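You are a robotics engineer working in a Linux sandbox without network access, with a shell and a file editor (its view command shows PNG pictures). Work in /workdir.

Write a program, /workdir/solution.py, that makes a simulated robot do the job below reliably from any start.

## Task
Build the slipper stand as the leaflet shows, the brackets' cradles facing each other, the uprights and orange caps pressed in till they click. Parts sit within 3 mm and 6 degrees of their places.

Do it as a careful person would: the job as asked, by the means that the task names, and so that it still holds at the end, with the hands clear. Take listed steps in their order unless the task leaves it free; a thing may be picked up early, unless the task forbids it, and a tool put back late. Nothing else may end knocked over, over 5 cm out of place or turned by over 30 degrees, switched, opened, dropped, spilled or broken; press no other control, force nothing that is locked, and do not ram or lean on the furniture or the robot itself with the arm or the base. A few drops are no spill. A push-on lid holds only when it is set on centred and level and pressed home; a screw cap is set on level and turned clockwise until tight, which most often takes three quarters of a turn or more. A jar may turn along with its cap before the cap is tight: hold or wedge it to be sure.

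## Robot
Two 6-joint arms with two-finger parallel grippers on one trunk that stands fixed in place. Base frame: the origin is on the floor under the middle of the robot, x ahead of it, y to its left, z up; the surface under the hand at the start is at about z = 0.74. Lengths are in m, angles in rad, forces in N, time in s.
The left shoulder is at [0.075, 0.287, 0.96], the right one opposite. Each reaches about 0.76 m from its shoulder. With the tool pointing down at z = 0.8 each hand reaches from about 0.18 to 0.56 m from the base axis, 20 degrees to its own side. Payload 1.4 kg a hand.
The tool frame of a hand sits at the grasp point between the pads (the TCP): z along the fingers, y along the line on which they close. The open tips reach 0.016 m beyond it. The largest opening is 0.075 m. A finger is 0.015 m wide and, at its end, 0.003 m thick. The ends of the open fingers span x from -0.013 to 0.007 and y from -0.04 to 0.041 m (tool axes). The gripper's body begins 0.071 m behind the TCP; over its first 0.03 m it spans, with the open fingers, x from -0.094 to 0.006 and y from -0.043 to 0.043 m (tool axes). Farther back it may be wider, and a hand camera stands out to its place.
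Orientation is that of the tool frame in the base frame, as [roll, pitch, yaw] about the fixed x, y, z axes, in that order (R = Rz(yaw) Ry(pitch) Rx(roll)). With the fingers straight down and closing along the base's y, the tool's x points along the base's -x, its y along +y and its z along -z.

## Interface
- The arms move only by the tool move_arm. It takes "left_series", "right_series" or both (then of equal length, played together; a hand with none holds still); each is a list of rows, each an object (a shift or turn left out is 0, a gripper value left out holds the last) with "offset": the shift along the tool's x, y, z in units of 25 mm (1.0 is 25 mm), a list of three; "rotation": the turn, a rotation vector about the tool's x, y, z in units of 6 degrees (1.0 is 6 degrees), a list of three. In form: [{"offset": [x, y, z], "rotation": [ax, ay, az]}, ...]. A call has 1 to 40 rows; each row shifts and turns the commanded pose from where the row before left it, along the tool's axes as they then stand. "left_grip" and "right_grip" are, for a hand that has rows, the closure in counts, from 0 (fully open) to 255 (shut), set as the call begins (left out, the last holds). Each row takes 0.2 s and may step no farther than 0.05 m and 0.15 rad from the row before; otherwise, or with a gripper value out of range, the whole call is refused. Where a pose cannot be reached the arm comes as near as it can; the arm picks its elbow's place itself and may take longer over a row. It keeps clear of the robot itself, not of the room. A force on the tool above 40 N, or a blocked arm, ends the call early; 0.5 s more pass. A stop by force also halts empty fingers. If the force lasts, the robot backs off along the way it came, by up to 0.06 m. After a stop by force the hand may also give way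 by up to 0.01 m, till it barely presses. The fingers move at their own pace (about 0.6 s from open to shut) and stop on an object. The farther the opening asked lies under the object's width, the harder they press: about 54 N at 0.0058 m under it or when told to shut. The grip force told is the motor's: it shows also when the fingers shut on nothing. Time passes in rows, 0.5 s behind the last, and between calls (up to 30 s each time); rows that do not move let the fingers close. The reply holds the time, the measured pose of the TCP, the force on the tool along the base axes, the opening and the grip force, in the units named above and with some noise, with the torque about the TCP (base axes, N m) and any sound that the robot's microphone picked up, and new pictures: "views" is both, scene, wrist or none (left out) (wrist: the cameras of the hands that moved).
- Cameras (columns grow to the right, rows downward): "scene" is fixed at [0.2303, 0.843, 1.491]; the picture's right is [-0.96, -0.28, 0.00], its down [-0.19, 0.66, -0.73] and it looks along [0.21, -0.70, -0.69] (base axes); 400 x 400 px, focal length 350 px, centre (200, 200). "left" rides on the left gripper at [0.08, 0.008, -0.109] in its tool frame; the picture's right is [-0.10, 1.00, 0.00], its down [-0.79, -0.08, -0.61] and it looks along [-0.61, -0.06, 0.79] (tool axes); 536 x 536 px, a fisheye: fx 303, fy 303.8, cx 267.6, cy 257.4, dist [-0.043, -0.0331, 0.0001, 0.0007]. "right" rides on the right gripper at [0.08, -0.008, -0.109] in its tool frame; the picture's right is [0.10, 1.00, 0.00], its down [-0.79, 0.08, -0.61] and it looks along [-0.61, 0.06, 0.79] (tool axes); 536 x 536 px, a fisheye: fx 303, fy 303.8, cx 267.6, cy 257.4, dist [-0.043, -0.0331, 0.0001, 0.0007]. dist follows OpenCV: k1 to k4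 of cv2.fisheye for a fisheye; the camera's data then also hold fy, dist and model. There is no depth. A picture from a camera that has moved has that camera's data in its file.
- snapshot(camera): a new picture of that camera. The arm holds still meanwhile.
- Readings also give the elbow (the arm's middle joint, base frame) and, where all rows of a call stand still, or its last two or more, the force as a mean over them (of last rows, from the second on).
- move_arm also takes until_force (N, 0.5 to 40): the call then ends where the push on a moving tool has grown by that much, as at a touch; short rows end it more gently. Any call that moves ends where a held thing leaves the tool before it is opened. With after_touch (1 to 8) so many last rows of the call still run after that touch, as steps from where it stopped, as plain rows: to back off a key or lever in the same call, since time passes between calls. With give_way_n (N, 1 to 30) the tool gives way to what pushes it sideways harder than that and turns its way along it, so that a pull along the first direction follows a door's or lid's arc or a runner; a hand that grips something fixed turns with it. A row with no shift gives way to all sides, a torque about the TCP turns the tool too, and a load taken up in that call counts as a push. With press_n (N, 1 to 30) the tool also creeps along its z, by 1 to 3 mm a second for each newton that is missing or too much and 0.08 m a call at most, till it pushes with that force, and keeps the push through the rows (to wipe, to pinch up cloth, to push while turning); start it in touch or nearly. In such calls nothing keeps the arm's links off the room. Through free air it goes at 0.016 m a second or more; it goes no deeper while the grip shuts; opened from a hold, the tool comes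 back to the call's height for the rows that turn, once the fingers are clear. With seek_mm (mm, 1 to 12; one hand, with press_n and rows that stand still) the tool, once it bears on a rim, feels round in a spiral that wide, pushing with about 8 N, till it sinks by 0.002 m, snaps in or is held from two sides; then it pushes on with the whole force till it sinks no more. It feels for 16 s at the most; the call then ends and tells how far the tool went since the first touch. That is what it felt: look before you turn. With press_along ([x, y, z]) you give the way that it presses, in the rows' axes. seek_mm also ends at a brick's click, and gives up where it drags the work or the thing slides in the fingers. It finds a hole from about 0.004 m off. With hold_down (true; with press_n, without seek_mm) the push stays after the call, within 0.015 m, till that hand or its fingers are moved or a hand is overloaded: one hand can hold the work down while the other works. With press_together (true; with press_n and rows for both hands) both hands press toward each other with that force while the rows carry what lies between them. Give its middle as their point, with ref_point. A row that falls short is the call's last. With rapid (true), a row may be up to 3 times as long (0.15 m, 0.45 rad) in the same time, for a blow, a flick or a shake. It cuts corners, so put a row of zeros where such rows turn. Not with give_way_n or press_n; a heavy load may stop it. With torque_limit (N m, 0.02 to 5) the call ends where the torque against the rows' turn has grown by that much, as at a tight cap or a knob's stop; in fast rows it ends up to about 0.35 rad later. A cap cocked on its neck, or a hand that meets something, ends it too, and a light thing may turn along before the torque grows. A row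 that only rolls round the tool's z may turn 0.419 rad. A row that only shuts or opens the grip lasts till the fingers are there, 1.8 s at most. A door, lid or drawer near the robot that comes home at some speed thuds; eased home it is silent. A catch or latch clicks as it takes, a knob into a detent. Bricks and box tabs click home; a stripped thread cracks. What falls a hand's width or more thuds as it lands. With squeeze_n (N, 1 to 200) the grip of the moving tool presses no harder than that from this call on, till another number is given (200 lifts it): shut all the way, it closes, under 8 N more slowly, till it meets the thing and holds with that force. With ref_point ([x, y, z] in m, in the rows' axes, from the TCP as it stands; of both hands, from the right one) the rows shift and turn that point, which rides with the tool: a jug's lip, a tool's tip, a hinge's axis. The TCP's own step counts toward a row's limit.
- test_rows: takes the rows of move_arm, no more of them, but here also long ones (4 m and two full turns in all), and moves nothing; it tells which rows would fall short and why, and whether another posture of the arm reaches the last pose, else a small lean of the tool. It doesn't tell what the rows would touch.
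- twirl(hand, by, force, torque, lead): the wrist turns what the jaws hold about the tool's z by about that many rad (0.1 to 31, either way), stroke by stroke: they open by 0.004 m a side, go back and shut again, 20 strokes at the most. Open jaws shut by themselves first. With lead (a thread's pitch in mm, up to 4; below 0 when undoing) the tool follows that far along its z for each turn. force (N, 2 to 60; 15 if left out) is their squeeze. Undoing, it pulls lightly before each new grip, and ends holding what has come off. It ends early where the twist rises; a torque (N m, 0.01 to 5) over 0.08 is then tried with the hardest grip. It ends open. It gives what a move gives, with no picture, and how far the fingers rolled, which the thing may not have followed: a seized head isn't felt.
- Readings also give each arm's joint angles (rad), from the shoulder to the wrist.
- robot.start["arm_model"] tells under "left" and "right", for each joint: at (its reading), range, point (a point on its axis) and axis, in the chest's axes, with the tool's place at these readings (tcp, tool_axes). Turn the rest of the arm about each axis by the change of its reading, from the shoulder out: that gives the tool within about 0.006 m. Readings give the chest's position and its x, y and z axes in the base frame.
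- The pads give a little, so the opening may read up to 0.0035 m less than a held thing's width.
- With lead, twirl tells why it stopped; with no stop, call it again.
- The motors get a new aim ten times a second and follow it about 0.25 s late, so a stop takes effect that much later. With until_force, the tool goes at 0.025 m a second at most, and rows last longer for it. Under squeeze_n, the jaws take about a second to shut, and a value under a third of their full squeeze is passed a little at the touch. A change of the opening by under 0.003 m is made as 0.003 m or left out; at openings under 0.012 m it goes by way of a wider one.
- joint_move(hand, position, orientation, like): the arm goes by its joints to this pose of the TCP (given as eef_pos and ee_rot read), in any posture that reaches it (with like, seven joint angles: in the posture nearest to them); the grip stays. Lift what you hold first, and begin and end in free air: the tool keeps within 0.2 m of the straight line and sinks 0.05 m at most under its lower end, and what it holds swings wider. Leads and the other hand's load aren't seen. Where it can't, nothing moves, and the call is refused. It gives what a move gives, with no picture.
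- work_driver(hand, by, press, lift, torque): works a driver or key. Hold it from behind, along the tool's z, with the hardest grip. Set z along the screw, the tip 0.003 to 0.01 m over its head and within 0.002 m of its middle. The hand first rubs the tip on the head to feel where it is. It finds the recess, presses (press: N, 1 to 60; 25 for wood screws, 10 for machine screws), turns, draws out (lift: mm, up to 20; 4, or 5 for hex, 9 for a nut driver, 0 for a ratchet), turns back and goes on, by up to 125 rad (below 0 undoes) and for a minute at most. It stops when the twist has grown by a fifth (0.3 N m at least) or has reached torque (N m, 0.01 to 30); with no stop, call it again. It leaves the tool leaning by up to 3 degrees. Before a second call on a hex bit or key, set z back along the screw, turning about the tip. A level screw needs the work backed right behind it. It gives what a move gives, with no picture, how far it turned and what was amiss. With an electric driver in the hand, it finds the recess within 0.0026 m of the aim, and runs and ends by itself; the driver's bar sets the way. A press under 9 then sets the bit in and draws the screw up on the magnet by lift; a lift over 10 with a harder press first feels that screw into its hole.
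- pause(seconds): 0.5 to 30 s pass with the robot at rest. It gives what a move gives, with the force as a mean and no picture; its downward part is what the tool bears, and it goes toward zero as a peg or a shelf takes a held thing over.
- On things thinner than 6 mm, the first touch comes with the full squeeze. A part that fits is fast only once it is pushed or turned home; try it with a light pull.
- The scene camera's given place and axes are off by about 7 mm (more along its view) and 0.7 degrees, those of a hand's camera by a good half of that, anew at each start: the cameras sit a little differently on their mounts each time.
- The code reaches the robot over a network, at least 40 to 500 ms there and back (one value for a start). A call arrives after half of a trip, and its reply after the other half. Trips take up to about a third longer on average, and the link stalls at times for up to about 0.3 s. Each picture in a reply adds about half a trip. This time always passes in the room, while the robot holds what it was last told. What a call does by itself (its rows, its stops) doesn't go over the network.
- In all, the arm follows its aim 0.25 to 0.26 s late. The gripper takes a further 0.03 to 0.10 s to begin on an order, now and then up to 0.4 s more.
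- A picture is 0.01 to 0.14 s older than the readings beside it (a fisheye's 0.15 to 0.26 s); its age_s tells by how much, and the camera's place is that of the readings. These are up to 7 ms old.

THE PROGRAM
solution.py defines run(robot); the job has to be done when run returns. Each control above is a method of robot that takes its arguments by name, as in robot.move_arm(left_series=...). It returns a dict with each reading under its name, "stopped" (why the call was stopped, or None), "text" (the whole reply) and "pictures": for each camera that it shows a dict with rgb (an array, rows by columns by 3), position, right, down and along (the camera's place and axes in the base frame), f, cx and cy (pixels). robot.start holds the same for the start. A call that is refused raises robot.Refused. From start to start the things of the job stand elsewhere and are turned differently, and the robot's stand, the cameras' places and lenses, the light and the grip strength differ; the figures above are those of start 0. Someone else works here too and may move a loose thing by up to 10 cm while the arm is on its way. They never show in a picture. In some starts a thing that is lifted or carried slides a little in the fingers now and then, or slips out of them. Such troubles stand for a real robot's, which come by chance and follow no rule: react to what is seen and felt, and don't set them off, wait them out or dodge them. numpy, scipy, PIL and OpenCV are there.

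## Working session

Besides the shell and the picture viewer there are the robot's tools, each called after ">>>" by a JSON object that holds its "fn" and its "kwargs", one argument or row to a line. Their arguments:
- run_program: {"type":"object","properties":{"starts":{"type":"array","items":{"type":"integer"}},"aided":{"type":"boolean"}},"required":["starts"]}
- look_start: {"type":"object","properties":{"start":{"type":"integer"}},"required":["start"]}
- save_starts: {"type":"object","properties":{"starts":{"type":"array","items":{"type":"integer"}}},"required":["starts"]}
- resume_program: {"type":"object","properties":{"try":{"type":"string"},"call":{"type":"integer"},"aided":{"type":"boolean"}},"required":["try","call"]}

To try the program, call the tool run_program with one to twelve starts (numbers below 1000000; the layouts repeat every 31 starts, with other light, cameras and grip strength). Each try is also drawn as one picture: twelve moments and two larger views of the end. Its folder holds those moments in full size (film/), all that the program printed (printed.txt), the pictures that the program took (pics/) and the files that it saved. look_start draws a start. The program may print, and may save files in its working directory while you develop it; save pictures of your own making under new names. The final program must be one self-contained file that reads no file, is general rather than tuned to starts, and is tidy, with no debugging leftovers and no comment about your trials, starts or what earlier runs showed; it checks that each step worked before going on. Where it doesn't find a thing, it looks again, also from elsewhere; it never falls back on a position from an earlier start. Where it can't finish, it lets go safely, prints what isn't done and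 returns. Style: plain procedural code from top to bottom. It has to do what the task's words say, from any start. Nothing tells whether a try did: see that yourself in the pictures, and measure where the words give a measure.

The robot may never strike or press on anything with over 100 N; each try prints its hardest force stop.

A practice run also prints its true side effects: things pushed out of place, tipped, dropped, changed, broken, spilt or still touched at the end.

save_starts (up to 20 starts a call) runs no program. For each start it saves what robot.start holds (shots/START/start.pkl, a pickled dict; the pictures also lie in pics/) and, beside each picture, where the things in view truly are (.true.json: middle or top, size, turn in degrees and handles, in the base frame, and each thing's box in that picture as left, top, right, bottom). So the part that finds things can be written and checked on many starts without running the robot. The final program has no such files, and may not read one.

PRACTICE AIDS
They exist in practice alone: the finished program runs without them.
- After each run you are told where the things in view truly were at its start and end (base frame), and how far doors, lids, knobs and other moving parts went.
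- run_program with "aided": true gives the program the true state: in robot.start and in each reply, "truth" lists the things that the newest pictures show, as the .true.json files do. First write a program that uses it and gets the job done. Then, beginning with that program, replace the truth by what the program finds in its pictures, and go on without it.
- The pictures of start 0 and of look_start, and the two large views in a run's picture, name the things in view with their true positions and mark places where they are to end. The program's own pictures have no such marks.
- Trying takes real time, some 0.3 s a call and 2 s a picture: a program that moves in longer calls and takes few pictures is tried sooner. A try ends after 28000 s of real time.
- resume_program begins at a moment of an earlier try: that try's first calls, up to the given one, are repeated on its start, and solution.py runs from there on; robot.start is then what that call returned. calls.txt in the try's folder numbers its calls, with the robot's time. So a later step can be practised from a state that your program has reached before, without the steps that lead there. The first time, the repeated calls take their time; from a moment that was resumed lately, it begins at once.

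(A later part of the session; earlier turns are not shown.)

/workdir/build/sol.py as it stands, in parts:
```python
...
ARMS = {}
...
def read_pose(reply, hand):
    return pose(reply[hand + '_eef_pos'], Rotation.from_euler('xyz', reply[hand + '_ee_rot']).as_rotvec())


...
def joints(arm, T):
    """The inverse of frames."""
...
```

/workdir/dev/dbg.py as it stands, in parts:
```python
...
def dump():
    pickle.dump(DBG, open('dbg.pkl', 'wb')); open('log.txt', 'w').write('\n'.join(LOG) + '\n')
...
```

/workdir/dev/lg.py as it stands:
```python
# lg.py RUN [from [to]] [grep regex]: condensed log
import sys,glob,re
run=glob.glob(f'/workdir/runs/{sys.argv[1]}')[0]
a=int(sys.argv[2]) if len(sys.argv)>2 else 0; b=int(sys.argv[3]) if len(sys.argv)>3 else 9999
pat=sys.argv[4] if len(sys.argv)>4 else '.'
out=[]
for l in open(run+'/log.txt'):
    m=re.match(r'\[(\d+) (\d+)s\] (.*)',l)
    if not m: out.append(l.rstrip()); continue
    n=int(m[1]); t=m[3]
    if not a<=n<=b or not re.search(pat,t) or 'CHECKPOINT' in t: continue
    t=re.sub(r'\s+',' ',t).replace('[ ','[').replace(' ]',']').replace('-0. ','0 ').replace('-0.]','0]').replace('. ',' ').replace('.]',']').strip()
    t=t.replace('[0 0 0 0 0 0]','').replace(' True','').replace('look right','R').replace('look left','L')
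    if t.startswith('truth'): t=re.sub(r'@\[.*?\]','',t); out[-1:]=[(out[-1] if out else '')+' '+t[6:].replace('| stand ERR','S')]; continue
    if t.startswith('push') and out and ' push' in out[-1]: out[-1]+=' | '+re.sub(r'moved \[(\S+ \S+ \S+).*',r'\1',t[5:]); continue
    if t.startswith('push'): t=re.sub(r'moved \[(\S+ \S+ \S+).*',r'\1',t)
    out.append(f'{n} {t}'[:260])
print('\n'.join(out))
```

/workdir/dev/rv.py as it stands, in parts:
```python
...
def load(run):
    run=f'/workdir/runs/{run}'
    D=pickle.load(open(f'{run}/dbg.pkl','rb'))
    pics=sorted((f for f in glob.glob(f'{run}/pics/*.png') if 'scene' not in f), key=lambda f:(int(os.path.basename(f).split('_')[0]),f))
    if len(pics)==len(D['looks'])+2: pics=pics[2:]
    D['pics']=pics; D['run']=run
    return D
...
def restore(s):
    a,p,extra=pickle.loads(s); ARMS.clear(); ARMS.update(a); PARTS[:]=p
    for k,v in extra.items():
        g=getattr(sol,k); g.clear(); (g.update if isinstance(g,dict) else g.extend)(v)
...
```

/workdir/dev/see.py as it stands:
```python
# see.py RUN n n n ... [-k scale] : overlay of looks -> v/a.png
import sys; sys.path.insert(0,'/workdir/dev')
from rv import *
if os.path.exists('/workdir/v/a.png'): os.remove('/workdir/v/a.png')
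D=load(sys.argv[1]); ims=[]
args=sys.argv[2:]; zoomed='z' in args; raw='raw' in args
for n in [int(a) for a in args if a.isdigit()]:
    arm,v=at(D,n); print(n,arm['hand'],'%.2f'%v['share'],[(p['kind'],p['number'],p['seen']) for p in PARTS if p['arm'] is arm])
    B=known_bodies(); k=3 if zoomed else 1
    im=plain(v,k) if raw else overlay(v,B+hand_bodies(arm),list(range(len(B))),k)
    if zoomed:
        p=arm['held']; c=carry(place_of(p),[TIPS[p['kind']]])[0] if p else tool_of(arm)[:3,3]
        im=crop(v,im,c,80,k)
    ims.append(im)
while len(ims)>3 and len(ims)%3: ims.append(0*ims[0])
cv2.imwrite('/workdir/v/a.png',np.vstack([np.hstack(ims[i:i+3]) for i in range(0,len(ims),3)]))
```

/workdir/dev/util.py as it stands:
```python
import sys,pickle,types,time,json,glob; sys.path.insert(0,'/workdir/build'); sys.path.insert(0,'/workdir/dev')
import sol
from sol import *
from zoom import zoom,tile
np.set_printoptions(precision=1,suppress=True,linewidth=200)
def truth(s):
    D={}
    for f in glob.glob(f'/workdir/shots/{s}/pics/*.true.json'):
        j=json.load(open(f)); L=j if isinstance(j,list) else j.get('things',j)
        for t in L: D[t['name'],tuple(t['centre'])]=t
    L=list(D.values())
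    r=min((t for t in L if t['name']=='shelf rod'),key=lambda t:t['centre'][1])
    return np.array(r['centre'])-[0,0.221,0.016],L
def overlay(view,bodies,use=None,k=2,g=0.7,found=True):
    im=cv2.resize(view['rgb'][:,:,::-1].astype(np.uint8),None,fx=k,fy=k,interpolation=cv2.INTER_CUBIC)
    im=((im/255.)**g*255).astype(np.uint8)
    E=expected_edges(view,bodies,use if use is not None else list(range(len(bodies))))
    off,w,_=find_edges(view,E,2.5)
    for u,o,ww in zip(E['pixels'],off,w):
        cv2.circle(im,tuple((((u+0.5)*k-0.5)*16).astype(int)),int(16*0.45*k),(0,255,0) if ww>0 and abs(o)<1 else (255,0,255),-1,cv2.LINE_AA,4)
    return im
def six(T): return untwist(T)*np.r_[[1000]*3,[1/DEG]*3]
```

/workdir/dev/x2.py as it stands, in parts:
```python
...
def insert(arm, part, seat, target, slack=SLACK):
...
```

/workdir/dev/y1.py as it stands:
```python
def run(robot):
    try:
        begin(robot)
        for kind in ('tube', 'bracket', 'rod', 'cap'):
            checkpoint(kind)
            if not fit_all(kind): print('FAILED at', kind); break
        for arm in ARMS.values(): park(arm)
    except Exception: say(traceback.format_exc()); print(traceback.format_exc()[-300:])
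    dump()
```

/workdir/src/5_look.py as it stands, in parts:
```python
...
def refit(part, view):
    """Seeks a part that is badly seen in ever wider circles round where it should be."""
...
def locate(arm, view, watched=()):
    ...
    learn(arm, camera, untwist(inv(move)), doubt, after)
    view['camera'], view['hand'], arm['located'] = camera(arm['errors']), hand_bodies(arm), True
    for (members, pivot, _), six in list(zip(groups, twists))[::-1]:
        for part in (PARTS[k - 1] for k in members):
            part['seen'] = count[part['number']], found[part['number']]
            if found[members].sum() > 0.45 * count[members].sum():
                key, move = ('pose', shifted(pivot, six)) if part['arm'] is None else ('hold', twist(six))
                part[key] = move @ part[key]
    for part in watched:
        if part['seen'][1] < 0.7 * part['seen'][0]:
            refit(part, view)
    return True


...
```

```bash
cd /workdir; python dev/slides.py 012_start1 012_start14 012_start27 012_start8 012_start11 012_start30 | cut -c1-200
```

```text
== 012_start1
27 tube3 (-4 0 -3 t1/1) (-1 1 -3 t2/2) (-1 1 -2 t1/1) (0 1 -3 t2/1)
99 tube2 (0 1 -2 t1/0) (-0 -1 -2 t0/0) (-0 -0 -1 t1/2) (-0 1 -2 t0/1) (-0 1 -3 t1/2) (-2 -0 -2 t1/1) (-0 1 -2 t1/1) (-1 0 -2 t1/2) (-1 0 -3 t1/2) (-0 0 -2 t1/1) (-1 1 -3 t1/2) (-1 0 -3 t1/1) (-1 1 -2 
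291 tube4 (-1 2 -2 t1/0) (-1 -1 0 t1/0) (-1 0 -1 t1/1) (-1 1 -1 t3/2)
334 tube4 (-6 -2 -1 t2/3) (-3 -3 -2 t6/2) (-6 -4 4 t4/2) (-4 -7 3 t4/0) (-4 -8 3 t4/3) (-10 -11 -3 t4/2) (-7 -37 -2 t5/6) (-14 -43 29 t3/4) (-20 -41 27 t3/4) (-21 -49 30 t2/6) (-21 -50 30 t3/7) (-23 -
== 012_start14
31 tube2 (0 -2 1 t2/1) (0 -0 3 t3/2) (-0 1 3 t3/2) (-0 0 3 t2/2) (0 -0 3 t2/2) (-0 0 2 t2/2) (1 -2 3 t1/2)
86 tube2 (1 -1 -6 t3/1) (-0 -0 -5 t1/2) (-0 -1 -5 t1/2) (-0 0 -4 t0/3) (-0 -0 -5 t0/2) (0 0 -5 t1/2) (-0 -0 -4 t0/2) (-0 -0 -5 t0/2) (-1 -1 -6 t1/1) (-1 -0 -4 t1/1) (0 -1 -5 t2/1) (-1 -0 -4 t1/1) (-0 
395 tube2 (1 -3 -11 t2/1) (1 -2 -11 t1/2) (1 -1 -11 t0/2) (2 -0 -10 t2/2) (2 -1 -10 t2/2) (2 -0 -11 t2/2) (2 -1 -10 t4/4) (2 -1 -11 t4/4) (2 -2 -10 t2/1) (2 -1 -10 t3/3) (2 -1 -10 t4/3) (2 -1 -11 t3/2
564 tube2 (1 -2 -10 t2/0) (2 -1 -10 t0/1) (2 -1 -10 t0/2) (2 -0 -10 t2/3) (3 -1 -10 t2/3) (3 -0 -10 t2/3) (3 -1 -10 t3/4) (3 -1 -10 t3/4) (2 -1 -10 t2/3) (2 -1 -9 t2/3) (3 -0 -9 t3/4) (1 -1 -9 t1/2) (
737 tube2 (6 -2 -4 t2/1) (5 -2 -3 t1/2) (5 -1 -4 t0/3) (7 -1 -5 t2/1)
771 tube2 (4 -1 -6 t4/1) (6 -1 -8 t4/2) (6 -1 -5 t1/3) (4 -1 -6 t2/0)
886 tube3 (-1 -1 -1 t2/1) (-2 -3 -1 t1/0) (-2 -1 1 t1/0) (-2 -3 0 t1/0)
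991 tube4 (0 -1 2 t1/1) (1 -2 2 t2/1) (0 -1 3 t1/1) (0 -2 4 t1/1) (-0 -1 2 t1/1) (-1 2 2 t0/0) (-0 2 3 t2/1)
== 012_start27
34 tube2 (-0 -2 -1 t2/1) (3 -1 2 t7/6) (3 -1 3 t7/6) (2 -0 2 t6/5) (3 -0 2 t7/6) (2 -1 2 t5/4) (5 -0 -2 t10/6) (4 -1 -1 t10/6) (3 -1 -1 t11/7) (3 -1 1 t7/4) (4 -0 0 t7/4) (3 -0 0 t7/4) (3 0 1 t8/4)
173 tube4 (-1 -0 -2 t0/1) (-0 -0 1 t5/5) (-1 0 2 t7/6) (-1 0 2 t5/5) (-1 -1 2 t5/5) (-1 -1 2 t4/3) (-1 -1 2 t5/4) (0 -0 1 t5/4) (-0 0 2 t7/7) (-0 -1 3 t4/4) (-1 -0 2 t4/4) (-0 -1 2 t5/5) (-0 -1 2 t5/4
333 tube3 (-1 1 -2 t3/2) (-0 -1 2 t1/0) (-1 -0 2 t2/1) (-2 -1 2 t5/0)
372 tube5 (-2 1 -1 t1/1) (-2 1 -0 t2/1) (-2 1 0 t2/1) (-2 2 -0 t0/0)
== 012_start8
32 tube2 (-2 -1 -3 t0/1) (0 -0 0 t2/2) (-1 -1 -2 t1/1) (-1 -1 -0 t0/3) (-1 0 -1 t0/4) (1 -1 -0 t0/3) (-0 -2 -0 t1/2)
112 tube4 (-3 -2 -4 t0/0) (0 -1 1 t1/1) (1 0 0 t2/2) (-0 -0 1 t2/2)
157 tube3 (-0 1 -2 t0/0) (-2 1 -1 t2/2) (-2 1 -3 t1/1) (-2 2 -2 t1/1)
201 tube5 (-2 1 -2 t0/0) (-2 -1 -0 t0/0) (-3 1 0 t1/0) (-2 -0 -1 t2/1)
== 012_start11
33 tube2 (2 1 -0 t1/1) (3 -1 1 t13/13) (3 -2 2 t13/13) (2 0 3 t10/10) (3 -0 3 t11/11) (2 -0 3 t10/10) (2 -1 3 t9/9)
104 tube2 (-5 1 -0 t5/1) (-6 1 -0 t2/3) (-6 0 -0 t2/4) (-4 1 0 t1/4) (-6 1 1 t1/5) (-5 0 0 t2/3) (-6 1 1 t1/4) (-6 1 1 t1/4) (-6 1 0 t1/4) (-5 1 1 t0/5) (-6 1 0 t0/5) (-6 0 1 t1/5) (-5 -0 1 t1/5) (-6 
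326 tube2 (1 -1 -4 t3/0) (-1 -0 -6 t2/1) (-0 0 -5 t0/3) (0 0 -4 t1/2)
433 tube4 (-5 0 -4 t1/1) (-2 -3 -1 t0/1) (-3 -3 -4 t0/1) (-2 -3 -3 t2/1)
481 tube5 (-1 0 0 t0/0) (-1 -1 1 t0/0) (-1 1 1 t0/1) (1 -0 1 t3/1)
== 012_start30
29 tube2 (-2 1 -1 t0/1) (-3 -0 1 t1/1) (0 4 -2 t3/4) (-1 5 -0 t1/2)
73 tube4 (-0 1 -3 t1/1) (0 -1 0 t0/0) (0 -1 -1 t1/1) (-1 -0 -0 t0/1)
117 tube3 (-1 -1 -1 t0/0) (-1 -1 1 t1/0) (-1 -1 -0 t2/2) (-2 0 0 t1/1)
167 tube5 (1 1 -0 t1/0) (1 -1 3 t1/1) (1 -2 3 t1/1) (0 -1 3 t2/2) (0 -1 2 t2/2) (-0 -0 3 t2/2) (1 -1 3 t2/2)
243 tube5 (3 -6 -0 t70/66) (-2 -4 4 t4/1) (-2 -3 4 t4/1) (-4 -3 4 t4/2)
314 bracket11 (0 -0 -2 t3/3) (0 1 -0 t0/1) (1 -0 1 t2/2) (-0 0 0 t2/1)
357 bracket10 (1 -0 -1 t2/0) (-0 1 0 t1/1)
386 bracket10 (0 1 -2 t2/2) (2 -1 -0 t1/1) (2 -0 -1 t1/1) (1 -2 -1 t1/1)
424 rod8 (1 -1 -0 t90/11) (1 1 -1 t91/28) (-0 1 -1 t90/27) (-0 1 1 t89/24) (-1 1 2 t89/24) (-2 -1 1 t90/23) (-1 -1 0 t91/22)
479 rod8 (-2 -2 1 t90/17) (-2 -1 4 t82/20) (-7 2 13 t81/17) (-6 -0 13 t91/10)
516 rod8 (-1 -9 -1 t93/16) (-1 -9 1 t90/21) (-1 -9 -1 t96/26) (0 -3 -5 t95/27) (1 -1 -4 t95/28) (2 -3 -4 t95/28) (-1 -2 1 t95/35) (-4 -2 -0 t96/35) (-2 -4 4 t90/34) (-2 -1 10 t91/42) (-4 -2 7 t91/41) 
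613 rod8 (2 14 -6 t91/2) (3 12 -7 t90/4) (2 15 -8 t91/4) (0 13 -3 t90/5) (1 13 -3 t90/5) (1 12 -2 t90/5) (-0 12 -0 t89/5) (1 12 -1 t89/4) (0 12 -1 t89/5) (-1 14 -1 t89/4) (-1 15 -1 t89/4) (0 13 -1 t88
759 rod8 (1 15 -6 t92/10) (2 12 -6 t95/10) (1 13 -6 t96/9) (1 13 0 t90/10) (1 12 -2 t90/10) (1 10 -2 t90/10) (0 12 -1 t91/6)
811 rod7 (1 -1 -1 t91/11) (1 0 -0 t91/18) (-0 -1 -0 t89/17) (1 -1 -2 t83/13) (1 -1 -2 t83/13) (2 1 -3 t84/12) (3 0 -6 t84/10) (3 -1 -6 t83/10) (2 -2 -6 t83/9) (3 -1 -7 t84/8) (3 0 -7 t83/8) (1 -3 -7 t
898 rod7 (1 9 -5 t90/13) (2 9 -4 t90/16) (2 8 -4 t90/18) (2 7 -4 t90/19) (1 7 -4 t90/19) (1 8 -4 t90/19) (1 9 -3 t90/20) (2 9 -3 t90/20) (1 9 -3 t90/20) (1 9 -3 t90/23)
959 rod7 (1 3 -5 t90/23) (2 3 -5 t89/21) (3 2 -5 t89/22) (2 3 -5 t90/22) (2 3 -5 t89/22) (3 1 -4 t90/22) (1 3 -3 t89/25)
997 rod7 (0 3 -1 t90/25) (2 2 -2 t90/21) (-1 5 -5 t92/22) (-6 5 2 t91/21) (-6 6 2 t91/22) (-4 4 1 t90/22) (-1 3 3 t89/24) (-1 4 3 t89/24) (-1 3 3 t89/25) (-1 4 3 t89/27) (-0 4 3 t89/27) (-0 1 3 t89/27
1081 rod9 (1 -1 0 t92/11) (3 -1 -2 t92/18) (2 -0 -3 t89/15) (1 -0 -3 t87/13)
1117 rod6 (0 0 -1 t91/11) (1 0 -1 t91/23) (1 -1 -1 t89/21) (0 -0 -3 t89/19) (1 -1 -3 t89/18) (1 -2 -4 t88/17) (2 0 -4 t87/16) (2 -0 -3 t87/16) (2 -0 -3 t87/16) (0 -0 -4 t87/13)
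1175 rod6 (3 -0 -9 t90/13) (3 1 -9 t90/8) (3 1 -8 t90/6) (1 0 -6 t90/4)
1203 rod6 (2 -1 -7 t89/11) (3 0 -7 t90/6) (2 1 -6 t90/4) (1 -0 -6 t89/1)
1231 rod6 (3 -0 -7 t90/0) (3 0 -7 t90/4) (3 1 -7 t90/6) (2 0 -5 t90/8)
1262 rod6 (1 5 -8 t90/10) (3 4 -6 t90/6) (2 4 -7 t89/7) (2 5 -5 t89/8) (2 4 -6 t89/9) (2 4 -6 t89/9) (2 3 -4 t88/9) (2 3 -4 t88/10) (2 2 -4 t88/9) (1 4 -2 t88/12) (1 4 -3 t87/12) (2 3 -3 t88/12) (1 4 
1341 rod6 (3 -1 -5 t91/12) (2 -1 -4 t90/15) (1 -1 -3 t90/17) (1 -2 -3 t90/18)
1374 rod6 (4 -1 -5 t91/12) (2 -2 -5 t90/13) (4 -1 -4 t90/15) (2 -2 -4 t90/16)
1405 rod6 (3 -4 -5 t91/11) (3 -4 -5 t90/9) (1 -5 -5 t90/10) (1 -4 -3 t90/11)
1435 rod6 (5 -3 -13 t90/14) (4 -2 -12 t90/16) (4 -2 -9 t90/17) (2 -3 -7 t90/19) (2 -3 -8 t89/20) (3 -2 -7 t91/20) (2 -2 -6 t90/21) (2 -3 -6 t90/22) (3 -2 -7 t91/22) (1 -2 -6 t91/24)
1502 rod6 (4 1 -7 t89/26) (4 0 -7 t91/27) (4 1 -8 t90/28) (2 -1 -5 t90/28)
1537 rod6 (2 3 -7 t90/29) (3 1 -6 t90/27) (2 2 -6 t90/27) (2 3 -4 t89/28) (3 2 -4 t89/29) (2 2 -4 t89/28) (3 2 -2 t89/30)
1582 rod6 (1 0 -3 t90/31) (2 -1 -3 t90/27) (1 0 -3 t90/28) (1 0 -2 t90/29)
1623 cap14 (-2 -1 -3 t0/1) (3 1 0 t1/1) (2 1 -0 t2/2) (2 -1 -1 t3/3)
1660 cap13 (-1 2 0 t1/1) (0 -2 1 t0/0) (-0 -1 1 t1/1) (0 -1 1 t3/3) (0 -1 1 t3/3) (1 -1 1 t3/3) (-0 -1 1 t4/4) (-0 -1 1 t3/4) (0 -1 1 t4/4) (0 -2 1 t1/0)
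1765 cap12 (0 -0 1 t0/1) (0 -1 2 t0/0) (-0 -1 2 t2/2) (-1 -1 2 t2/2)
```

```bash
cd /workdir; python dev/lg.py 012_start14 26 100 | cut -c1-215 | head -42; echo; python dev/lg.py 012_start1 26 150 | cut -c1-215 | head -56
```

```text
28 settle [1.5 -0.9 -5.5 -0.1 0 0.1] -> [-0.6 0 0 0 -0.1 0.3] n 3
30 PICK w 0.0119
31 refit tube2 30/44 -> 34/44 [-0.2 0.2 -1.3 -0.3 -1 0.2]
31 R 0.83 jump [-0.8 -1.7 -0.9] stand [-0.2 0.6 0] | tube2 34/44 [-0.7 0.5 1.3 -0.1 -2.6 -0.2] tube2 ERR[0 0.5 -2.5] y-90.0 t1 S[0 1.2 0]
32 travel right 6s miss [0.8 -0.6 0.1] q [23 28 81 54 -1 -8] w 0.0119
33 refit tube2 32/54 -> 35/50 [-3.9 -2.7 10.2 -0.8 0.1 -0.4]
33 R 0.74 jump [0.3 -2.4 -0.6] stand [0.2 -1.3 0] | tube2 35/50 [1.5 -0.5 -11.2 0.7 0.6 0.2] tube2 ERR[-3.6 -2 6.1] y-51.0 t2 S[0.2 0 0]
36 settle [4.9 4.4 -21.6 1 -0.1 0.8] -> [-1 0.8 1.5 0.5 -0.7 0.6] n 3
37 refit tube2 32/47 -> 34/47 [0.1 0 0 0 0 0]
37 R 0.75 jump [-0.7 0.7 -0.4] stand [0.3 -0.7 0.1] | tube2 34/47 [-0.2 0 0 -0.2 -0.2 0.1] tube2 ERR[-2.6 -3.1 6.6] y-51.0 t2 S[0.4 -0.7 0]
43 settle [0.1 -1.4 -3.1 0.2 -0.7 0.2] -> [-0.8 -0.2 -2.3 0 -0.4 -0.4] n 6
45 lower (-1.2 -0.4 -20.3) (-1.7 -0.7 -20.1) end [-1.7 -0.7 -20.1 -0.3 0 -0.3] F [-0.1 0.6 13.9]
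46 push 5 -0.6 0.3 0.3 | 9 -0.6 -0.1 -0.5 | 0 1.7 0.9 1.6
48 PRESS False
49 R 0.75 jump [-0.3 0.2 -0.3] stand [-0.1 0.3 0] | tube2 42/54 [0.4 0 -0.1 -0.2 0.7 0.1] tube2 ERR[-3.3 -2.5 6.3] y-54.0 t2 S[0.4 -0.5 0]
51 R 0.74 jump [-0.1 -0.4 -0.6] stand [-0.1 0.3 0] | tube2 44/50 [0 0 0 -0.2 0.1 0] tube2 ERR[-3.6 -2 6.3] y-54.0 t2 S[0.3 -0.2 0]
52 settle [0.2 -2 0.2 -0.6 -0.9 -0.3] -> [-0.7 -0.1 -0.1 -0.4 -0.8 -0.3] n 1
53 R 0.75 jump [-0.2 0.8 -0.1] stand [0.1 -0.4 0] | tube2 42/51 [0 0 0 -0.1 0 0] tube2 ERR[-3.2 -2.6 6.5] y-53.0 t2 S[0.3 -0.6 0]
59 settle [-0.2 -2 -5 -0.7 -0.9 -0.5] -> [-0.3 -0.8 4.3 0.1 -0.3 -0.9] n 6 False
64 lower (0.6 -0.6 -7.7) (0.7 -0.7 -5.4) (0.5 -0.7 -1.7) (0.5 -0.8 -1.2) (0.5 -0.9 -0.9) end [0.5 -0.9 -0.9 0.1 0 -1.1] F [0.1 0.1 7.6]
65 R 0.74 jump [0.7 -2 0.9] stand [1.1 0.4 0.5] | tube2 26/37 [0 0 0 -0.1 0 0] tube2 ERR[-4.2 -1.4 5.8] y-53.0 t2 S[0.4 0.9 0]
65 PUT
66 push 0 0.5 -0.9 0.7
69 refit tube2 50/81 -> 51/78 [-1.6 -0.7 2.5 1.4 -1.3 -0.1]
69 R 0.82 jump [-0.2 1.5 -1.4] stand [0.6 -0.8 0] | tube2 51/78 [-2 -1.9 2.4 2 -1.8 -0.1] tube2 ERR[-3.6 -2.2 8.9] y-52.0 t0 S[1 0.1 0]
69 MOVED tube2 fresh
69 PLAN tube2 left cost 12.2 grasp [0 2 17 114 96 -42] to [126 150 101 0 0 91] final cpu 1
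73 travel left 25s miss [1.7 -1.6 0] q [-48 45 61 36 6 11] w 0.0304
74 refit tube2 11/85 -> 57/81 [5.5 0.4 -1.4 0.4 3.9 -0.1]
74 L 0.88 jump [-2.8 0.3 -3.3] stand [-0.1 0.9 0.1] | tube2 57/81 [5.6 1.2 -1.4 0.4 3.9 0] tube2 ERR[2 -1 7.4] y-52.0 t0 S[0.9 1 0]
76 L 0.94 jump [-0.4 0 -0.5] stand [-0.2 0.4 0.1] | tube2 81/114 [-0.4 1.1 0 -0.4 -0.6 0.1] tube2 ERR[1.6 -1 7.5] y-56.0 t0 S[0.7 1.4 0]
79 settle [0.2 -0.1 -3.5 0.1 0 -0.1] -> [0.6 -0.2 1.4 0.1 -0.1 -0.1] n 2
83 settle [1.6 -1.8 -4.3 0.1 -0.1 -0.1] -> [0.8 -0.3 1.3 0.2 -0.2 -0.2] n 4
85 PICK w 0.0122
86 L 0.94 jump [0.8 0.6 -0.9] stand [-0.3 -0.4 0.1] | tube2 51/58 [-0.3 0.1 0.2 0 -0.4 0] tube2 ERR[-0.3 1 5] y-56.0 t1 S[-0.6 1.1 0]
87 travel left 5s miss [-0.2 -3.9 2.8] q [-14 52 53 36 -3 -4] w 0.0122
88 L 0.85 jump [-0.5 -3.1 -1.5] stand [0.6 -0.3 -0.1] | tube2 59/64 [0.2 -0.1 -0.1 0 0.1 0] tube2 ERR[0.2 0 4.4] y-6.0 t2 S[0 0.8 0]
94 settle [2.7 -0.8 -7.9 0.3 -0.4 -0.1] -> [0.7 0.2 3 0.6 -0.6 -0.1] n 6
95 L 0.86 jump [-0.8 0.5 -2.1] stand [0.4 -0.2 -0.1] | tube2 54/59 [0.3 0 -0.1 -0.1 0.2 0.1] tube2 ERR[-0.1 0.8 4.7] y-6.0 t2 S[0.4 0.5 0]

26 PICK w 0.0116
27 R 0.87 jump [-1 0.6 -1.4] stand [0 -0.3 0] | tube3 59/73 [0.1 0.3 -0.3 -0.1 0.3 0.2] tube3 ERR[2.5 0.7 1.8] y-90.0 t1 S[-1.6 -0.3 0]
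29 travel right 14s miss [-1.9 -1.8 -10.3] q [48 64 44 9 2 2] w 0.0119
30 refit tube3 43/71 -> 55/73 [-0.9 -0.4 0.5 -0.5 0 -1]
30 R 0.72 jump [-3.6 -3.2 -4.9] stand [1.9 -2.1 -0.3] | tube3 55/73 [0.1 0.3 -0.9 1 0.3 0.2] tube3 ERR[-0.3 -2 3.3] y-65.0 t2 S[0.3 -2.4 0]
36 settle [3.2 0.3 -18.8 1.5 1.5 0.4] -> [1.7 2.4 2.8 1 -0.9 1.5] n 6 False
37 refit tube3 44/72 -> 53/73 [1.1 0.5 0.4 -0.7 1.3 0.4]
37 R 0.66 jump [-0.2 -0.7 -0.7] stand [0.3 -0.1 0.1] | tube3 53/73 [-0.7 -0.5 1.1 -0.5 1.3 0] tube3 ERR[0.9 -1.4 1.9] y-66.0 t1 S[0.6 -2.4 0]
43 settle [1.9 3 -2.5 1.8 -2 1.2] -> [1.4 1.9 3.8 1.2 -1.5 0.9] n 6 False
50 lower (2.0 2.0 -12.6) (1.8 2.2 -9.7) (1.9 2.1 -8.1) (1.9 1.8 -5.8) (1.7 1.7 -2.4) (1.0 1.1 -2.1) (-0.5 -0.5 -1.9) end [-0.5 -0.5 -1.9 0.7 -0.6 0.2] F [-1.5 0 5.4]
51 push 5 -2.2 1 -2.4 | 9 -2.7 0.3 -3.4 | 0 3.4 1.9 7.4
53 PRESS False
54 refit tube3 26/49 -> 28/50 [-0.1 -0.1 -0.1 -0.2 0.2 0]
54 R 0.72 jump [1.1 -2.5 -1.3] stand [0.5 3.3 -0.2] | tube3 28/50 [0.4 0.1 -0.1 -0.1 0.4 0.1] tube3 ERR[-0.5 -1.5 2] y-67.0 t1 S[0.1 -0.1 0]
54 PUT
55 push 10 -4.5 -2.1 -8.7 | 13 -1.7 0.1 -2.7 | 16 -2.2 -0.8 -4 | 0 6.9 2.4 14.8
58 PRESS False
59 push 0 0.8 -0.3 1.3
62 R 0.70 jump [-0.4 -0.7 -2] stand [-0.1 -2.3 0.1] | tube3 102/119 [-0.7 -1.4 -0.2 -0.4 -0.2 0.1] tube3 ERR[0.2 -3.3 2.5] y-68.0 t0 S[0 -2.4 0]
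62 MOVED tube3 fresh
65 travel left 21s miss [2.5 3.9 -1.4] q [-10 41 51 66 2 -2] w 0.0
66 refit tube3 35/60 -> 46/57 [1.7 0.3 -1.1 0.7 -0.7 -0.1]
66 L 0.96 jump [-2.1 0.5 -1] stand [-0.1 1.5 0.1] | tube3 46/57 [0.1 2.2 -1.3 0.8 -1.7 0] tube3 ERR[0.3 -1.1 1.3] y-68.0 t0 S[-0.1 -0.9 0]
72 settle [3.1 4.9 -20 1.6 -0.7 0.3] -> [-1.4 0.4 -3.9 0.7 -2.2 0.2] n 6
73 L 0.98 jump [-0.2 -1.4 -0.8] stand [0.1 0.5 0] | tube3 50/62 [0.3 0.8 -0.1 -0.2 0 0] tube3 ERR[0.6 -0.3 1.2] y-68.0 t0 S[0.1 -0.5 0]
79 settle [-0.5 2.6 -11.5 0.7 -2.3 0.6] -> [1.3 -0.5 2.3 0.3 -3.8 0.5] n 6
81 lower (-0.6 1.6 -6.1) (-1.7 0.6 -5.7) end [-1.7 0.6 -5.7 -0.2 -3 0.5] F [6 -1.2 3]
82 push 6 -1.3 0.5 -2 | 9 -0.4 -0.4 -0.7 | 12 -0.9 0.1 -0.7 | 15 -0.7 0 -0.8
86 TEXT move_arm heard: snap
86 push 18 -1.6 -0.8 -2.3 | 0 4.4 -1.2 4.4
87 PRESS
88 PRESS_HOME None
88 PLAN tube2 right cost 12.2 grasp [-2 0 17 -12 140 4] to [-64 151 101 0 0 50] final cpu 1
90 travel right 15s miss [-0.9 -0.7 -0.6] q [0 3 129 6 -7 -6] w 0.0278
91 refit tube2 44/70 -> 41/70 [-0.2 -0.2 -0.2 0 -0.2 0]
91 R 0.83 jump [6.3 3.5 1.9] stand [-1.3 1 0.2] | tube2 41/70 [-0.6 -0.3 -0.4 0 -0.5 0] tube2 ERR[-0.6 -0.3 -0.4] y-90.0 t0 S[-1.2 0.5 0]
93 refit tube2 45/78 -> 50/77 [0 -0.1 0.7 0 0.1 0]
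93 R 0.84 jump [0.8 2.1 0.6] stand [-0.5 -0.3 0] | tube2 50/77 [0 0 1.1 -0.1 0.1 0] tube2 ERR[-0.6 -0.3 0.7] y-90.0 t0 S[-1.7 0.2 0]
94 settle [1.8 0 -1 0.1 -0.1 0.1] -> [1.8 0 -1 0.1 -0.1 0.1] n 0
96 settle [3.8 0.4 -6.7 0.1 -0.1 0.1] -> [-0.5 0 0.2 0.2 0.1 0.1] n 2
98 PICK w 0.0119
99 refit tube2 26/47 -> 27/47 [0.1 0 0 0 -0.1 0]
99 R 0.83 jump [0.4 0.7 -0.2] stand [0 0.6 0] | tube2 27/47 [0.1 0.2 0 0 0.1 0] tube2 ERR[0.5 0.2 2.2] y-90.0 t0 S[-1.8 0.8 0]
100 travel right 9s miss [-2.2 0.2 -5.9] q [61 46 60 30 0 2] w 0.0119
101 R 0.81 jump [1.5 1.2 0.2] stand [1 -1.2 -0.2] | tube2 35/44 [0 0 0.1 0 0 0] tube2 ERR[0 1.1 2] y-40.0 t0 S[-0.7 -0.5 0]
103 settle [-2.9 -2.7 -18.5 -0.2 0.3 0.2] -> [0.2 0.9 -1.6 1 -0.4 0.1] n 2
104 refit tube2 31/46 -> 34/45 [2.1 4.3 -5.6 0.6 -0.1 0.2]
104 R 0.86 jump [0.3 -0.6 -0.1] stand [0.2 -0.2 0.1] | tube2 34/45 [0.4 0.4 7.3 -0.3 0.1 0] tube2 ERR[2.1 4.1 -5.2] y-40.0 t2 S[-0.5 -0.7 0]
110 settle [-1.9 -3.2 -1.4 1.2 -0.7 0] -> [-0.4 -0.6 0 1 -0.6 0] n 6
120 lower (0.1 -0.1 -22.0) (0.1 -0.5 -19.4) (-0.1 -0.6 -17.2) (-0.4 -1.4 -17.1) (-1.2 -4.2 -13.6) (-1.4 -4.7 -10.9) (-1.4 -5.2 -10.2) (-1.4 -4.9 -7.0) (-1.8 -4.8 -3.0) (-1.8 -4.2 4.0) end [-1.8 -4.2 4 0.4 -0.1 0.2] 
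121 push 5 -1 -1.3 -1.7 | 9 -1.3 -0.8 -1.8 | 0 3 1.8 4.4
123 PRESS False
124 R 0.80 jump [-0.3 -0.9 -0.9] stand [0.8 -0.8 0.1] | tube2 22/26 [0 -0.2 0 0 0 0] tube2 ERR[2.3 2.7 -4.3] y-40.0 t1 S[1.3 -1.5 0]
126 R 0.87 jump [-0.8 0.3 -1.3] stand [0.5 0 -0.1] | tube2 33/45 [0 -0.1 0 0 0 0] tube2 ERR[2.3 2.7 -3.6] y-40.0 t2 S[0.8 -1.5 0]
132 settle [-0.8 -2.4 7 1.4 -0.6 -0.1] -> [-1 -1.3 -3 0.8 -0.6 -0.7] n 6
133 R 0.86 jump [0.2 2.2 3.8] stand [0.2 0 -0.1] | tube2 31/44 [0.5 0.1 -0.1 0 0.5 0] tube2 ERR[3.7 4.6 -3.1] y-40.0 t1 S[1 -1.5 0]
```

```bash
cd /workdir; python - <<'E'
import re
s=open('src/5_look.py').read()
s=s.replace("""    for part in watched:
        if part['seen'][1] < 0.7 * part['seen'][0]:
            refit(part, view)
""","")
open('src/5_look.py','w').write(s)
E
dev/mk.sh dev/dbg.py dev/log.py dev/y1.py >/dev/null; python dev/see.py 012_start14 31 33 37 raw && cp v/a.png v/b.png && python dev/see.py 012_start14 31 33 37 && python -c "
import cv2,numpy as np
cv2.imwrite('/workdir/v/a.png',np.vstack([cv2.imread('/workdir/v/b.png')[:380],cv2.imread('/workdir/v/a.png')[:380]]))"
```

```text
31 right 0.83 [('tube', 2, (np.int64(44), np.float64(30.0)))]
33 right 0.74 [('tube', 2, (np.int64(54), np.float64(32.0)))]
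37 right 0.75 [('tube', 2, (np.int64(47), np.float64(32.0)))]
31 right 0.83 [('tube', 2, (np.int64(44), np.float64(30.0)))]
33 right 0.74 [('tube', 2, (np.int64(54), np.float64(32.0)))]
37 right 0.75 [('tube', 2, (np.int64(47), np.float64(32.0)))]
```

View /workdir/v/a.png

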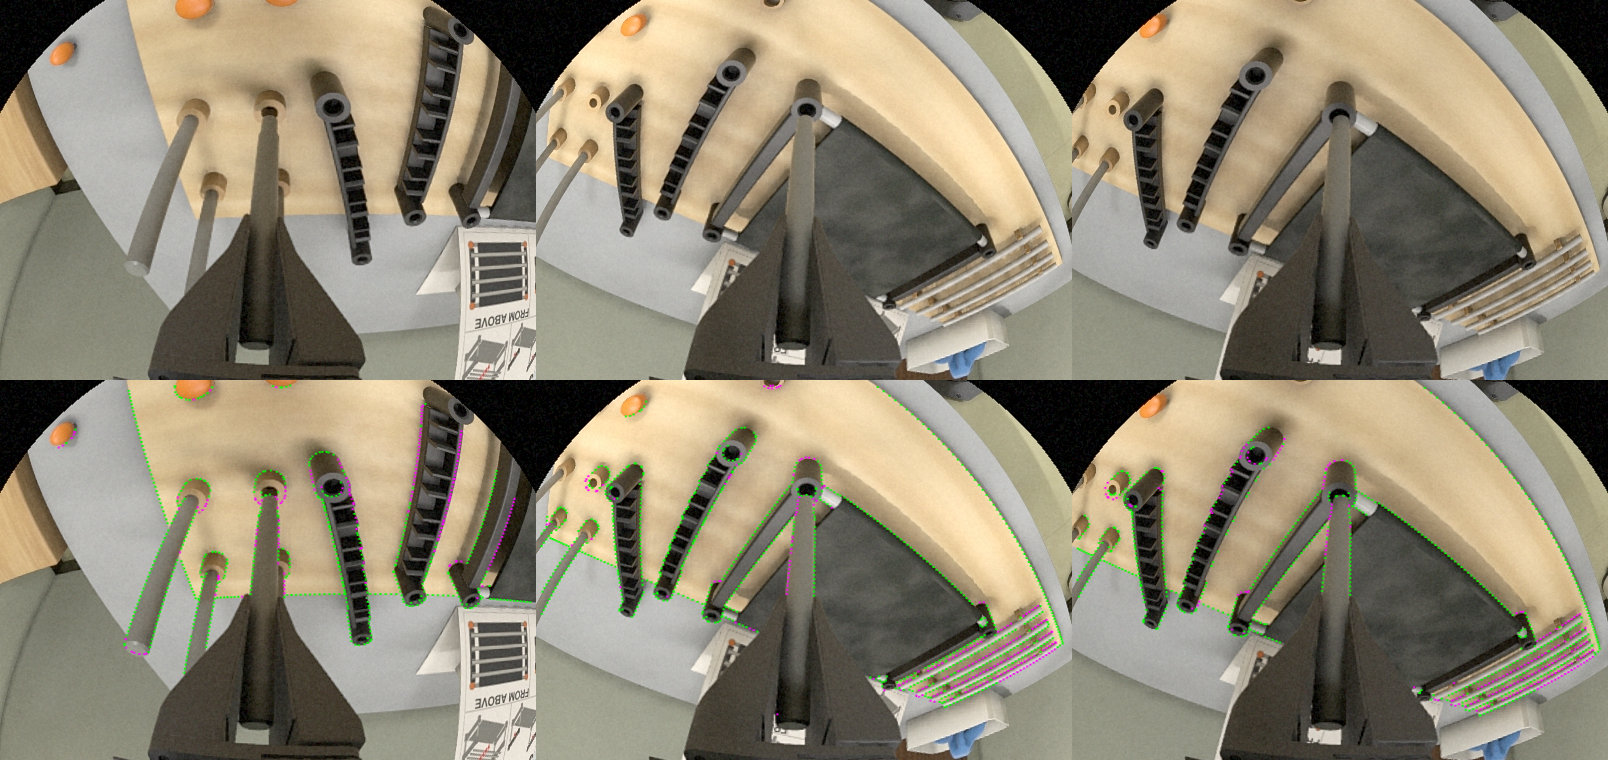

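```bash
cd /workdir; cat > dev/nud.py <<'E'
# collects (aim, q before, q after) for all move calls -> dev/nud.pkl
import sys,re; sys.path.insert(0,'/workdir/dev')
from rv import *
rows=[]
for run in sys.argv[1:]:
    D=load(run); restore(D['looks'][0][2]); C=D['calls']
    logs={}
    for l in open(D['run']+'/log.txt'):
        m=re.match(r'\[(\d+) \S+ +(settle|lower|push|travel|look|PICK)',l)
        if m: logs.setdefault(int(m[1]),m[2])
    last={}
    for i,(n,name,rep,st) in enumerate(C[:-1]):
        nxt=min((k for k in logs if k>=n),default=None)
        for h,arm in ARMS.items():
            if h+'_eef_pos' not in rep: continue
            q=joints(arm,read_pose(rep,h)); aim0=st[h][0]; aim1=C[i+1][3][h][0]
            if h in last and (np.abs(aim1-aim0).max()>0 or name=='snapshot'):
                rows.append(dict(run=run,n=n,h=h,name=name,what=logs.get(nxt),q0=last[h][0],q1=q,aim0=aim0,aim1=aim1,dt=rep['time_s']-last[h][1],F=rep[h+'_ft_force'],w=rep[h+'_grip_width']))
            last[h]=(q,rep['time_s'])
pickle.dump(rows,open('/workdir/dev/nud.pkl','wb')); print(len(rows))
E
python dev/nud.py 012_start30 012_start1 012_start14 012_start27 012_start8 012_start11 010_start8 010_start27 010_start30
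python - <<'E'
import pickle,numpy as np
R=pickle.load(open('/workdir/dev/nud.pkl','rb'))
import collections; print(collections.Counter((r['name'],r['what']) for r in R))
D=pickle.load(open('/workdir/runs/012_start30/dbg.pkl','rb'))
print(D['calls'][40][2]['text']); print([ (c[1],list(c[2].keys())) for c in D['calls'] if c[1]=='snapshot'][3])
try:
    import matplotlib; print('mpl')
except Exception as e: print(e)
E
```

```text
4751
Counter({('move_arm', 'settle'): 2074, ('move_arm', 'lower'): 920, ('move_arm', 'travel'): 861, ('move_arm', 'push'): 547, ('move_arm', 'look'): 262, ('move_arm', 'PICK'): 78, ('move_arm', None): 5, ('joint_move', 'settle'): 2, ('joint_move', 'travel'): 2})
time_s: 123.5
left_eef_pos: [0.2838, 0.4076, 1.0672]
left_ee_rot: [-3.133, 0.487, -2.683]
left_ft_force: [1.4, 0.1, 0.4]
left_ft_torque: [0.06, -0.01, -0.05]
left_grip_width: 0.0303
left_grasp_force: 0.1
left_joint angles: [-0.454, -0.312, 0.0, 1.763, 1.204, 1.566, 0.005]
left_elbow: [0.0053, 0.273, 1.211]
right_eef_pos: [0.5972, 0.1203, 0.8853]
right_ee_rot: [-3.133, 0.904, -2.431]
right_ft_force: [-7.1, -5.4, 0.2]
right_ft_torque: [-0.03, 0.0, -0.04]
right_grip_width: 0.0119
right_grasp_force: 51.1
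right_joint angles: [0.658, 1.232, 0.0, 0.496, 0.51, 1.539, -0.031]
right_elbow: [0.273, -0.135, 1.0478]
right joints allow a turn about the tool's z of: [2.094, -1.92]
chest position: [-0.0001, -0.0, 0.96]
chest axes: [[1.0, 0.0, 0.0], [0.0, 1.0, 0.0], [0.0, 0.0, 1.0]]
('snapshot', ['stopped', 'text', 'taken', 'truth'])
No module named 'matplotlib'
```

```bash
cd /workdir; cat > dev/nud2.py <<'E'
import pickle,numpy as np,cv2,sys
R=[r for r in pickle.load(open('/workdir/dev/nud.pkl','rb')) if r['what']=='settle' and r['name']=='move_arm']
q0,q1,a0,a1=(np.array([r[k] for r in R])*1000 for k in('q0','q1','aim0','aim1'))
runs=sorted(set(r['run']+r['h'] for r in R)); col=np.random.default_rng(1).integers(0,220,(len(runs),3))
ims=[]
for j in range(6):
    im=np.full((400,520,3),255,np.uint8); s=[12,5,6,5,6,8][j]
    cv2.line(im,(260,0),(260,400),(200,200,200)); cv2.line(im,(0,200),(520,200),(200,200,200))
    for t in range(-60,61,10): cv2.putText(im,str(t),(int(260+t*s)-8,395),0,0.35,(0,0,0)); cv2.putText(im,str(t),(2,int(200-t*s)),0,0.35,(0,0,0))
    for i,r in enumerate(R):
        cv2.circle(im,(int(260+(a1[i,j]-q0[i,j])*s),int(200-(q1[i,j]-q0[i,j])*s)),1,col[runs.index(r['run']+r['h'])].tolist(),-1)
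    cv2.putText(im,'joint %d: moved vs lead'%j,(40,15),0,0.5,(0,0,0)); ims.append(im)
cv2.imwrite('/workdir/v/a.png',np.vstack([np.hstack(ims[:3]),np.hstack(ims[3:])]))
E
python dev/nud2.py
```

```text
(no output)
```

View /workdir/v/a.png

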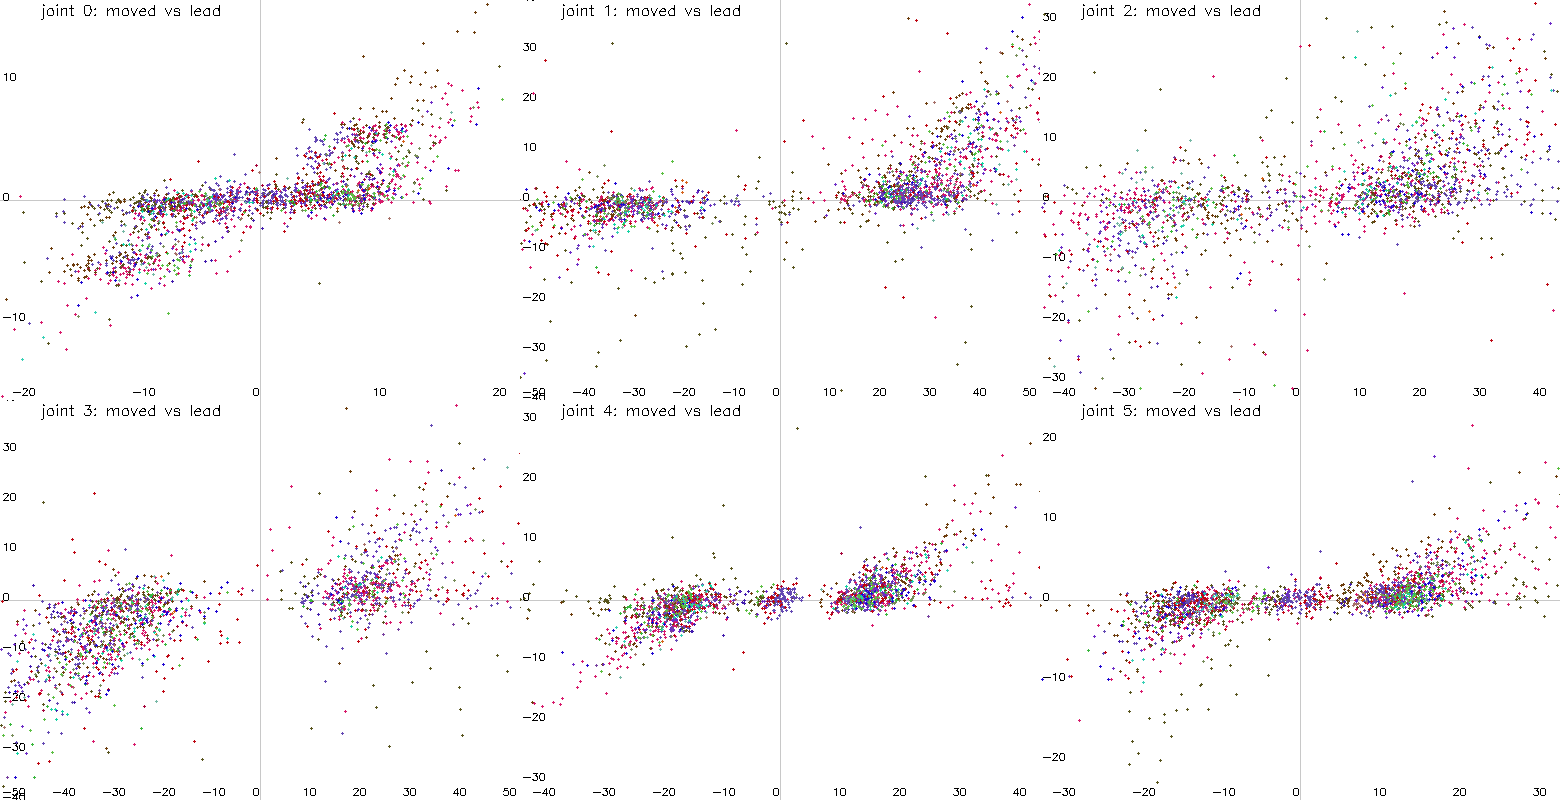

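```bash
cd /workdir; cat > dev/nud2.py <<'E'
import pickle,numpy as np,cv2,sys,glob
A=pickle.load(open('/workdir/dev/nud.pkl','rb'))
lags={}
for run in set(r['run'] for r in A):
    D=pickle.load(open(f'/workdir/runs/{run}/dbg.pkl','rb'))
    lags[run]=[(n,{h:a['lag'] for h,a in pickle.loads(s)[0].items()}) for n,_,s,_ in D['looks']]
pts={(j,c):[] for j in range(6) for c in range(3)}
for p,r in zip(A,A[1:]):
    if r['what'] not in('settle',) or r['name']!='move_arm' or p['h']!=r['h'] or p['run']!=r['run']: continue
    if np.abs(r['F']).max()>30: continue
    L=[l for n,l in lags[r['run']] if n<=r['n']][-1][r['h']]
    for j in range(6):
        da=r['aim1'][j]-r['aim0'][j]; dq=r['q1'][j]-r['q0'][j]; lag=r['aim0'][j]-r['q0'][j]; s=np.sign(da)
        if da==0: pts[j,2].append(((lag-L[:,j].mean())/(L[1,j]-L[0,j])*0.02,dq)); continue
        l=L[int(s>0),j]
        if s*lag>0.75*s*l: pts[j,0].append((s*da,s*dq))
        else: pts[j,1].append((s*(r['aim1'][j]-r['q0'][j]-0.85*l),s*dq))
rows=[]
for c in range(3):
  ims=[]
  for j in range(6):
    im=np.full((280,270,3),255,np.uint8); s=10; x0=30 if c<2 else 135
    cv2.line(im,(x0,0),(x0,280),(200,200,200)); cv2.line(im,(0,220),(270,220),(200,200,200)); cv2.line(im,(x0,220),(x0+220,0),(200,200,255))
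    for t in range(0,25,5): cv2.putText(im,str(t),(int(x0+t*s)-4,275),0,0.35,(0,0,0)); cv2.putText(im,str(t),(2,int(220-t*s)),0,0.35,(0,0,0))
    for x,y in np.array(pts[j,c])*1000: cv2.circle(im,(int(x0+x*s),int(220-y*s)),1,(120,0,0),-1)
    cv2.putText(im,'j%d %s'%(j,['cont','rev','idle'][c]),(40,15),0,0.5,(0,0,0)); ims.append(im)
    P=np.array(pts[j,c])*1000
    if c<2: print(j,c,len(P),' '.join('%d-%d: %.1f+-%.1f'%(a,b,np.median((P[:,1]-P[:,0])[m]),np.std(np.clip((P[:,1]-P[:,0])[m],-10,10))) for a,b in((0,2),(2,4),(4,8),(8,20)) for m in [(P[:,0]>=a)&(P[:,0]<b)] if m.sum()>5))
    else: print(j,c,len(P),'idle sd %.1f'%np.std(np.clip(P[:,1],-8,8)))
  rows.append(np.hstack(ims))
cv2.imwrite('/workdir/v/a.png',np.vstack(rows))
E
python dev/nud2.py
```

```text
0 0 368 0-2: -0.4+-1.4 2-4: -0.9+-1.7 4-8: 0.1+-2.8 8-20: -0.2+-4.4
1 0 967 0-2: -0.2+-3.3 2-4: -1.4+-3.7 4-8: -2.5+-4.4 8-20: -0.7+-5.8
2 0 767 0-2: 0.4+-4.5 2-4: -0.0+-4.9 4-8: 0.1+-5.5 8-20: -1.3+-7.2
3 0 1071 0-2: 1.3+-4.4 2-4: 0.6+-4.9 4-8: -0.3+-5.2 8-20: -1.2+-5.9
4 0 665 0-2: 0.2+-2.2 2-4: -0.7+-2.9 4-8: -1.2+-3.4 8-20: -3.6+-5.2
5 0 556 0-2: -0.2+-2.1 2-4: -0.9+-3.1 4-8: -1.4+-3.5 8-20: -1.5+-4.2
0 1 668 0-2: 3.2+-1.8 2-4: 2.0+-1.7 4-8: 0.7+-2.2 8-20: 0.8+-4.0
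1 1 519 0-2: 1.4+-3.0 2-4: 0.1+-4.1 4-8: -2.7+-5.0 8-20: -3.8+-6.1
2 1 585 0-2: 1.7+-5.1 2-4: 1.4+-5.0 4-8: 0.5+-6.3 8-20: -0.1+-7.4
3 1 608 0-2: -0.5+-4.5 2-4: -1.1+-4.5 4-8: -2.6+-5.8 8-20: -4.7+-6.3
4 1 382 0-2: 1.7+-2.3 2-4: 0.5+-2.2 4-8: -2.1+-3.1 8-20: -3.2+-4.3
5 1 361 0-2: 0.4+-1.8 2-4: -1.1+-2.0 4-8: -2.1+-3.1 8-20: -2.4+-5.0
0 2 1038 idle sd 1.0
1 2 588 idle sd 2.9
2 2 722 idle sd 4.0
3 2 395 idle sd 4.3
4 2 1027 idle sd 1.8
5 2 1157 idle sd 1.4
```

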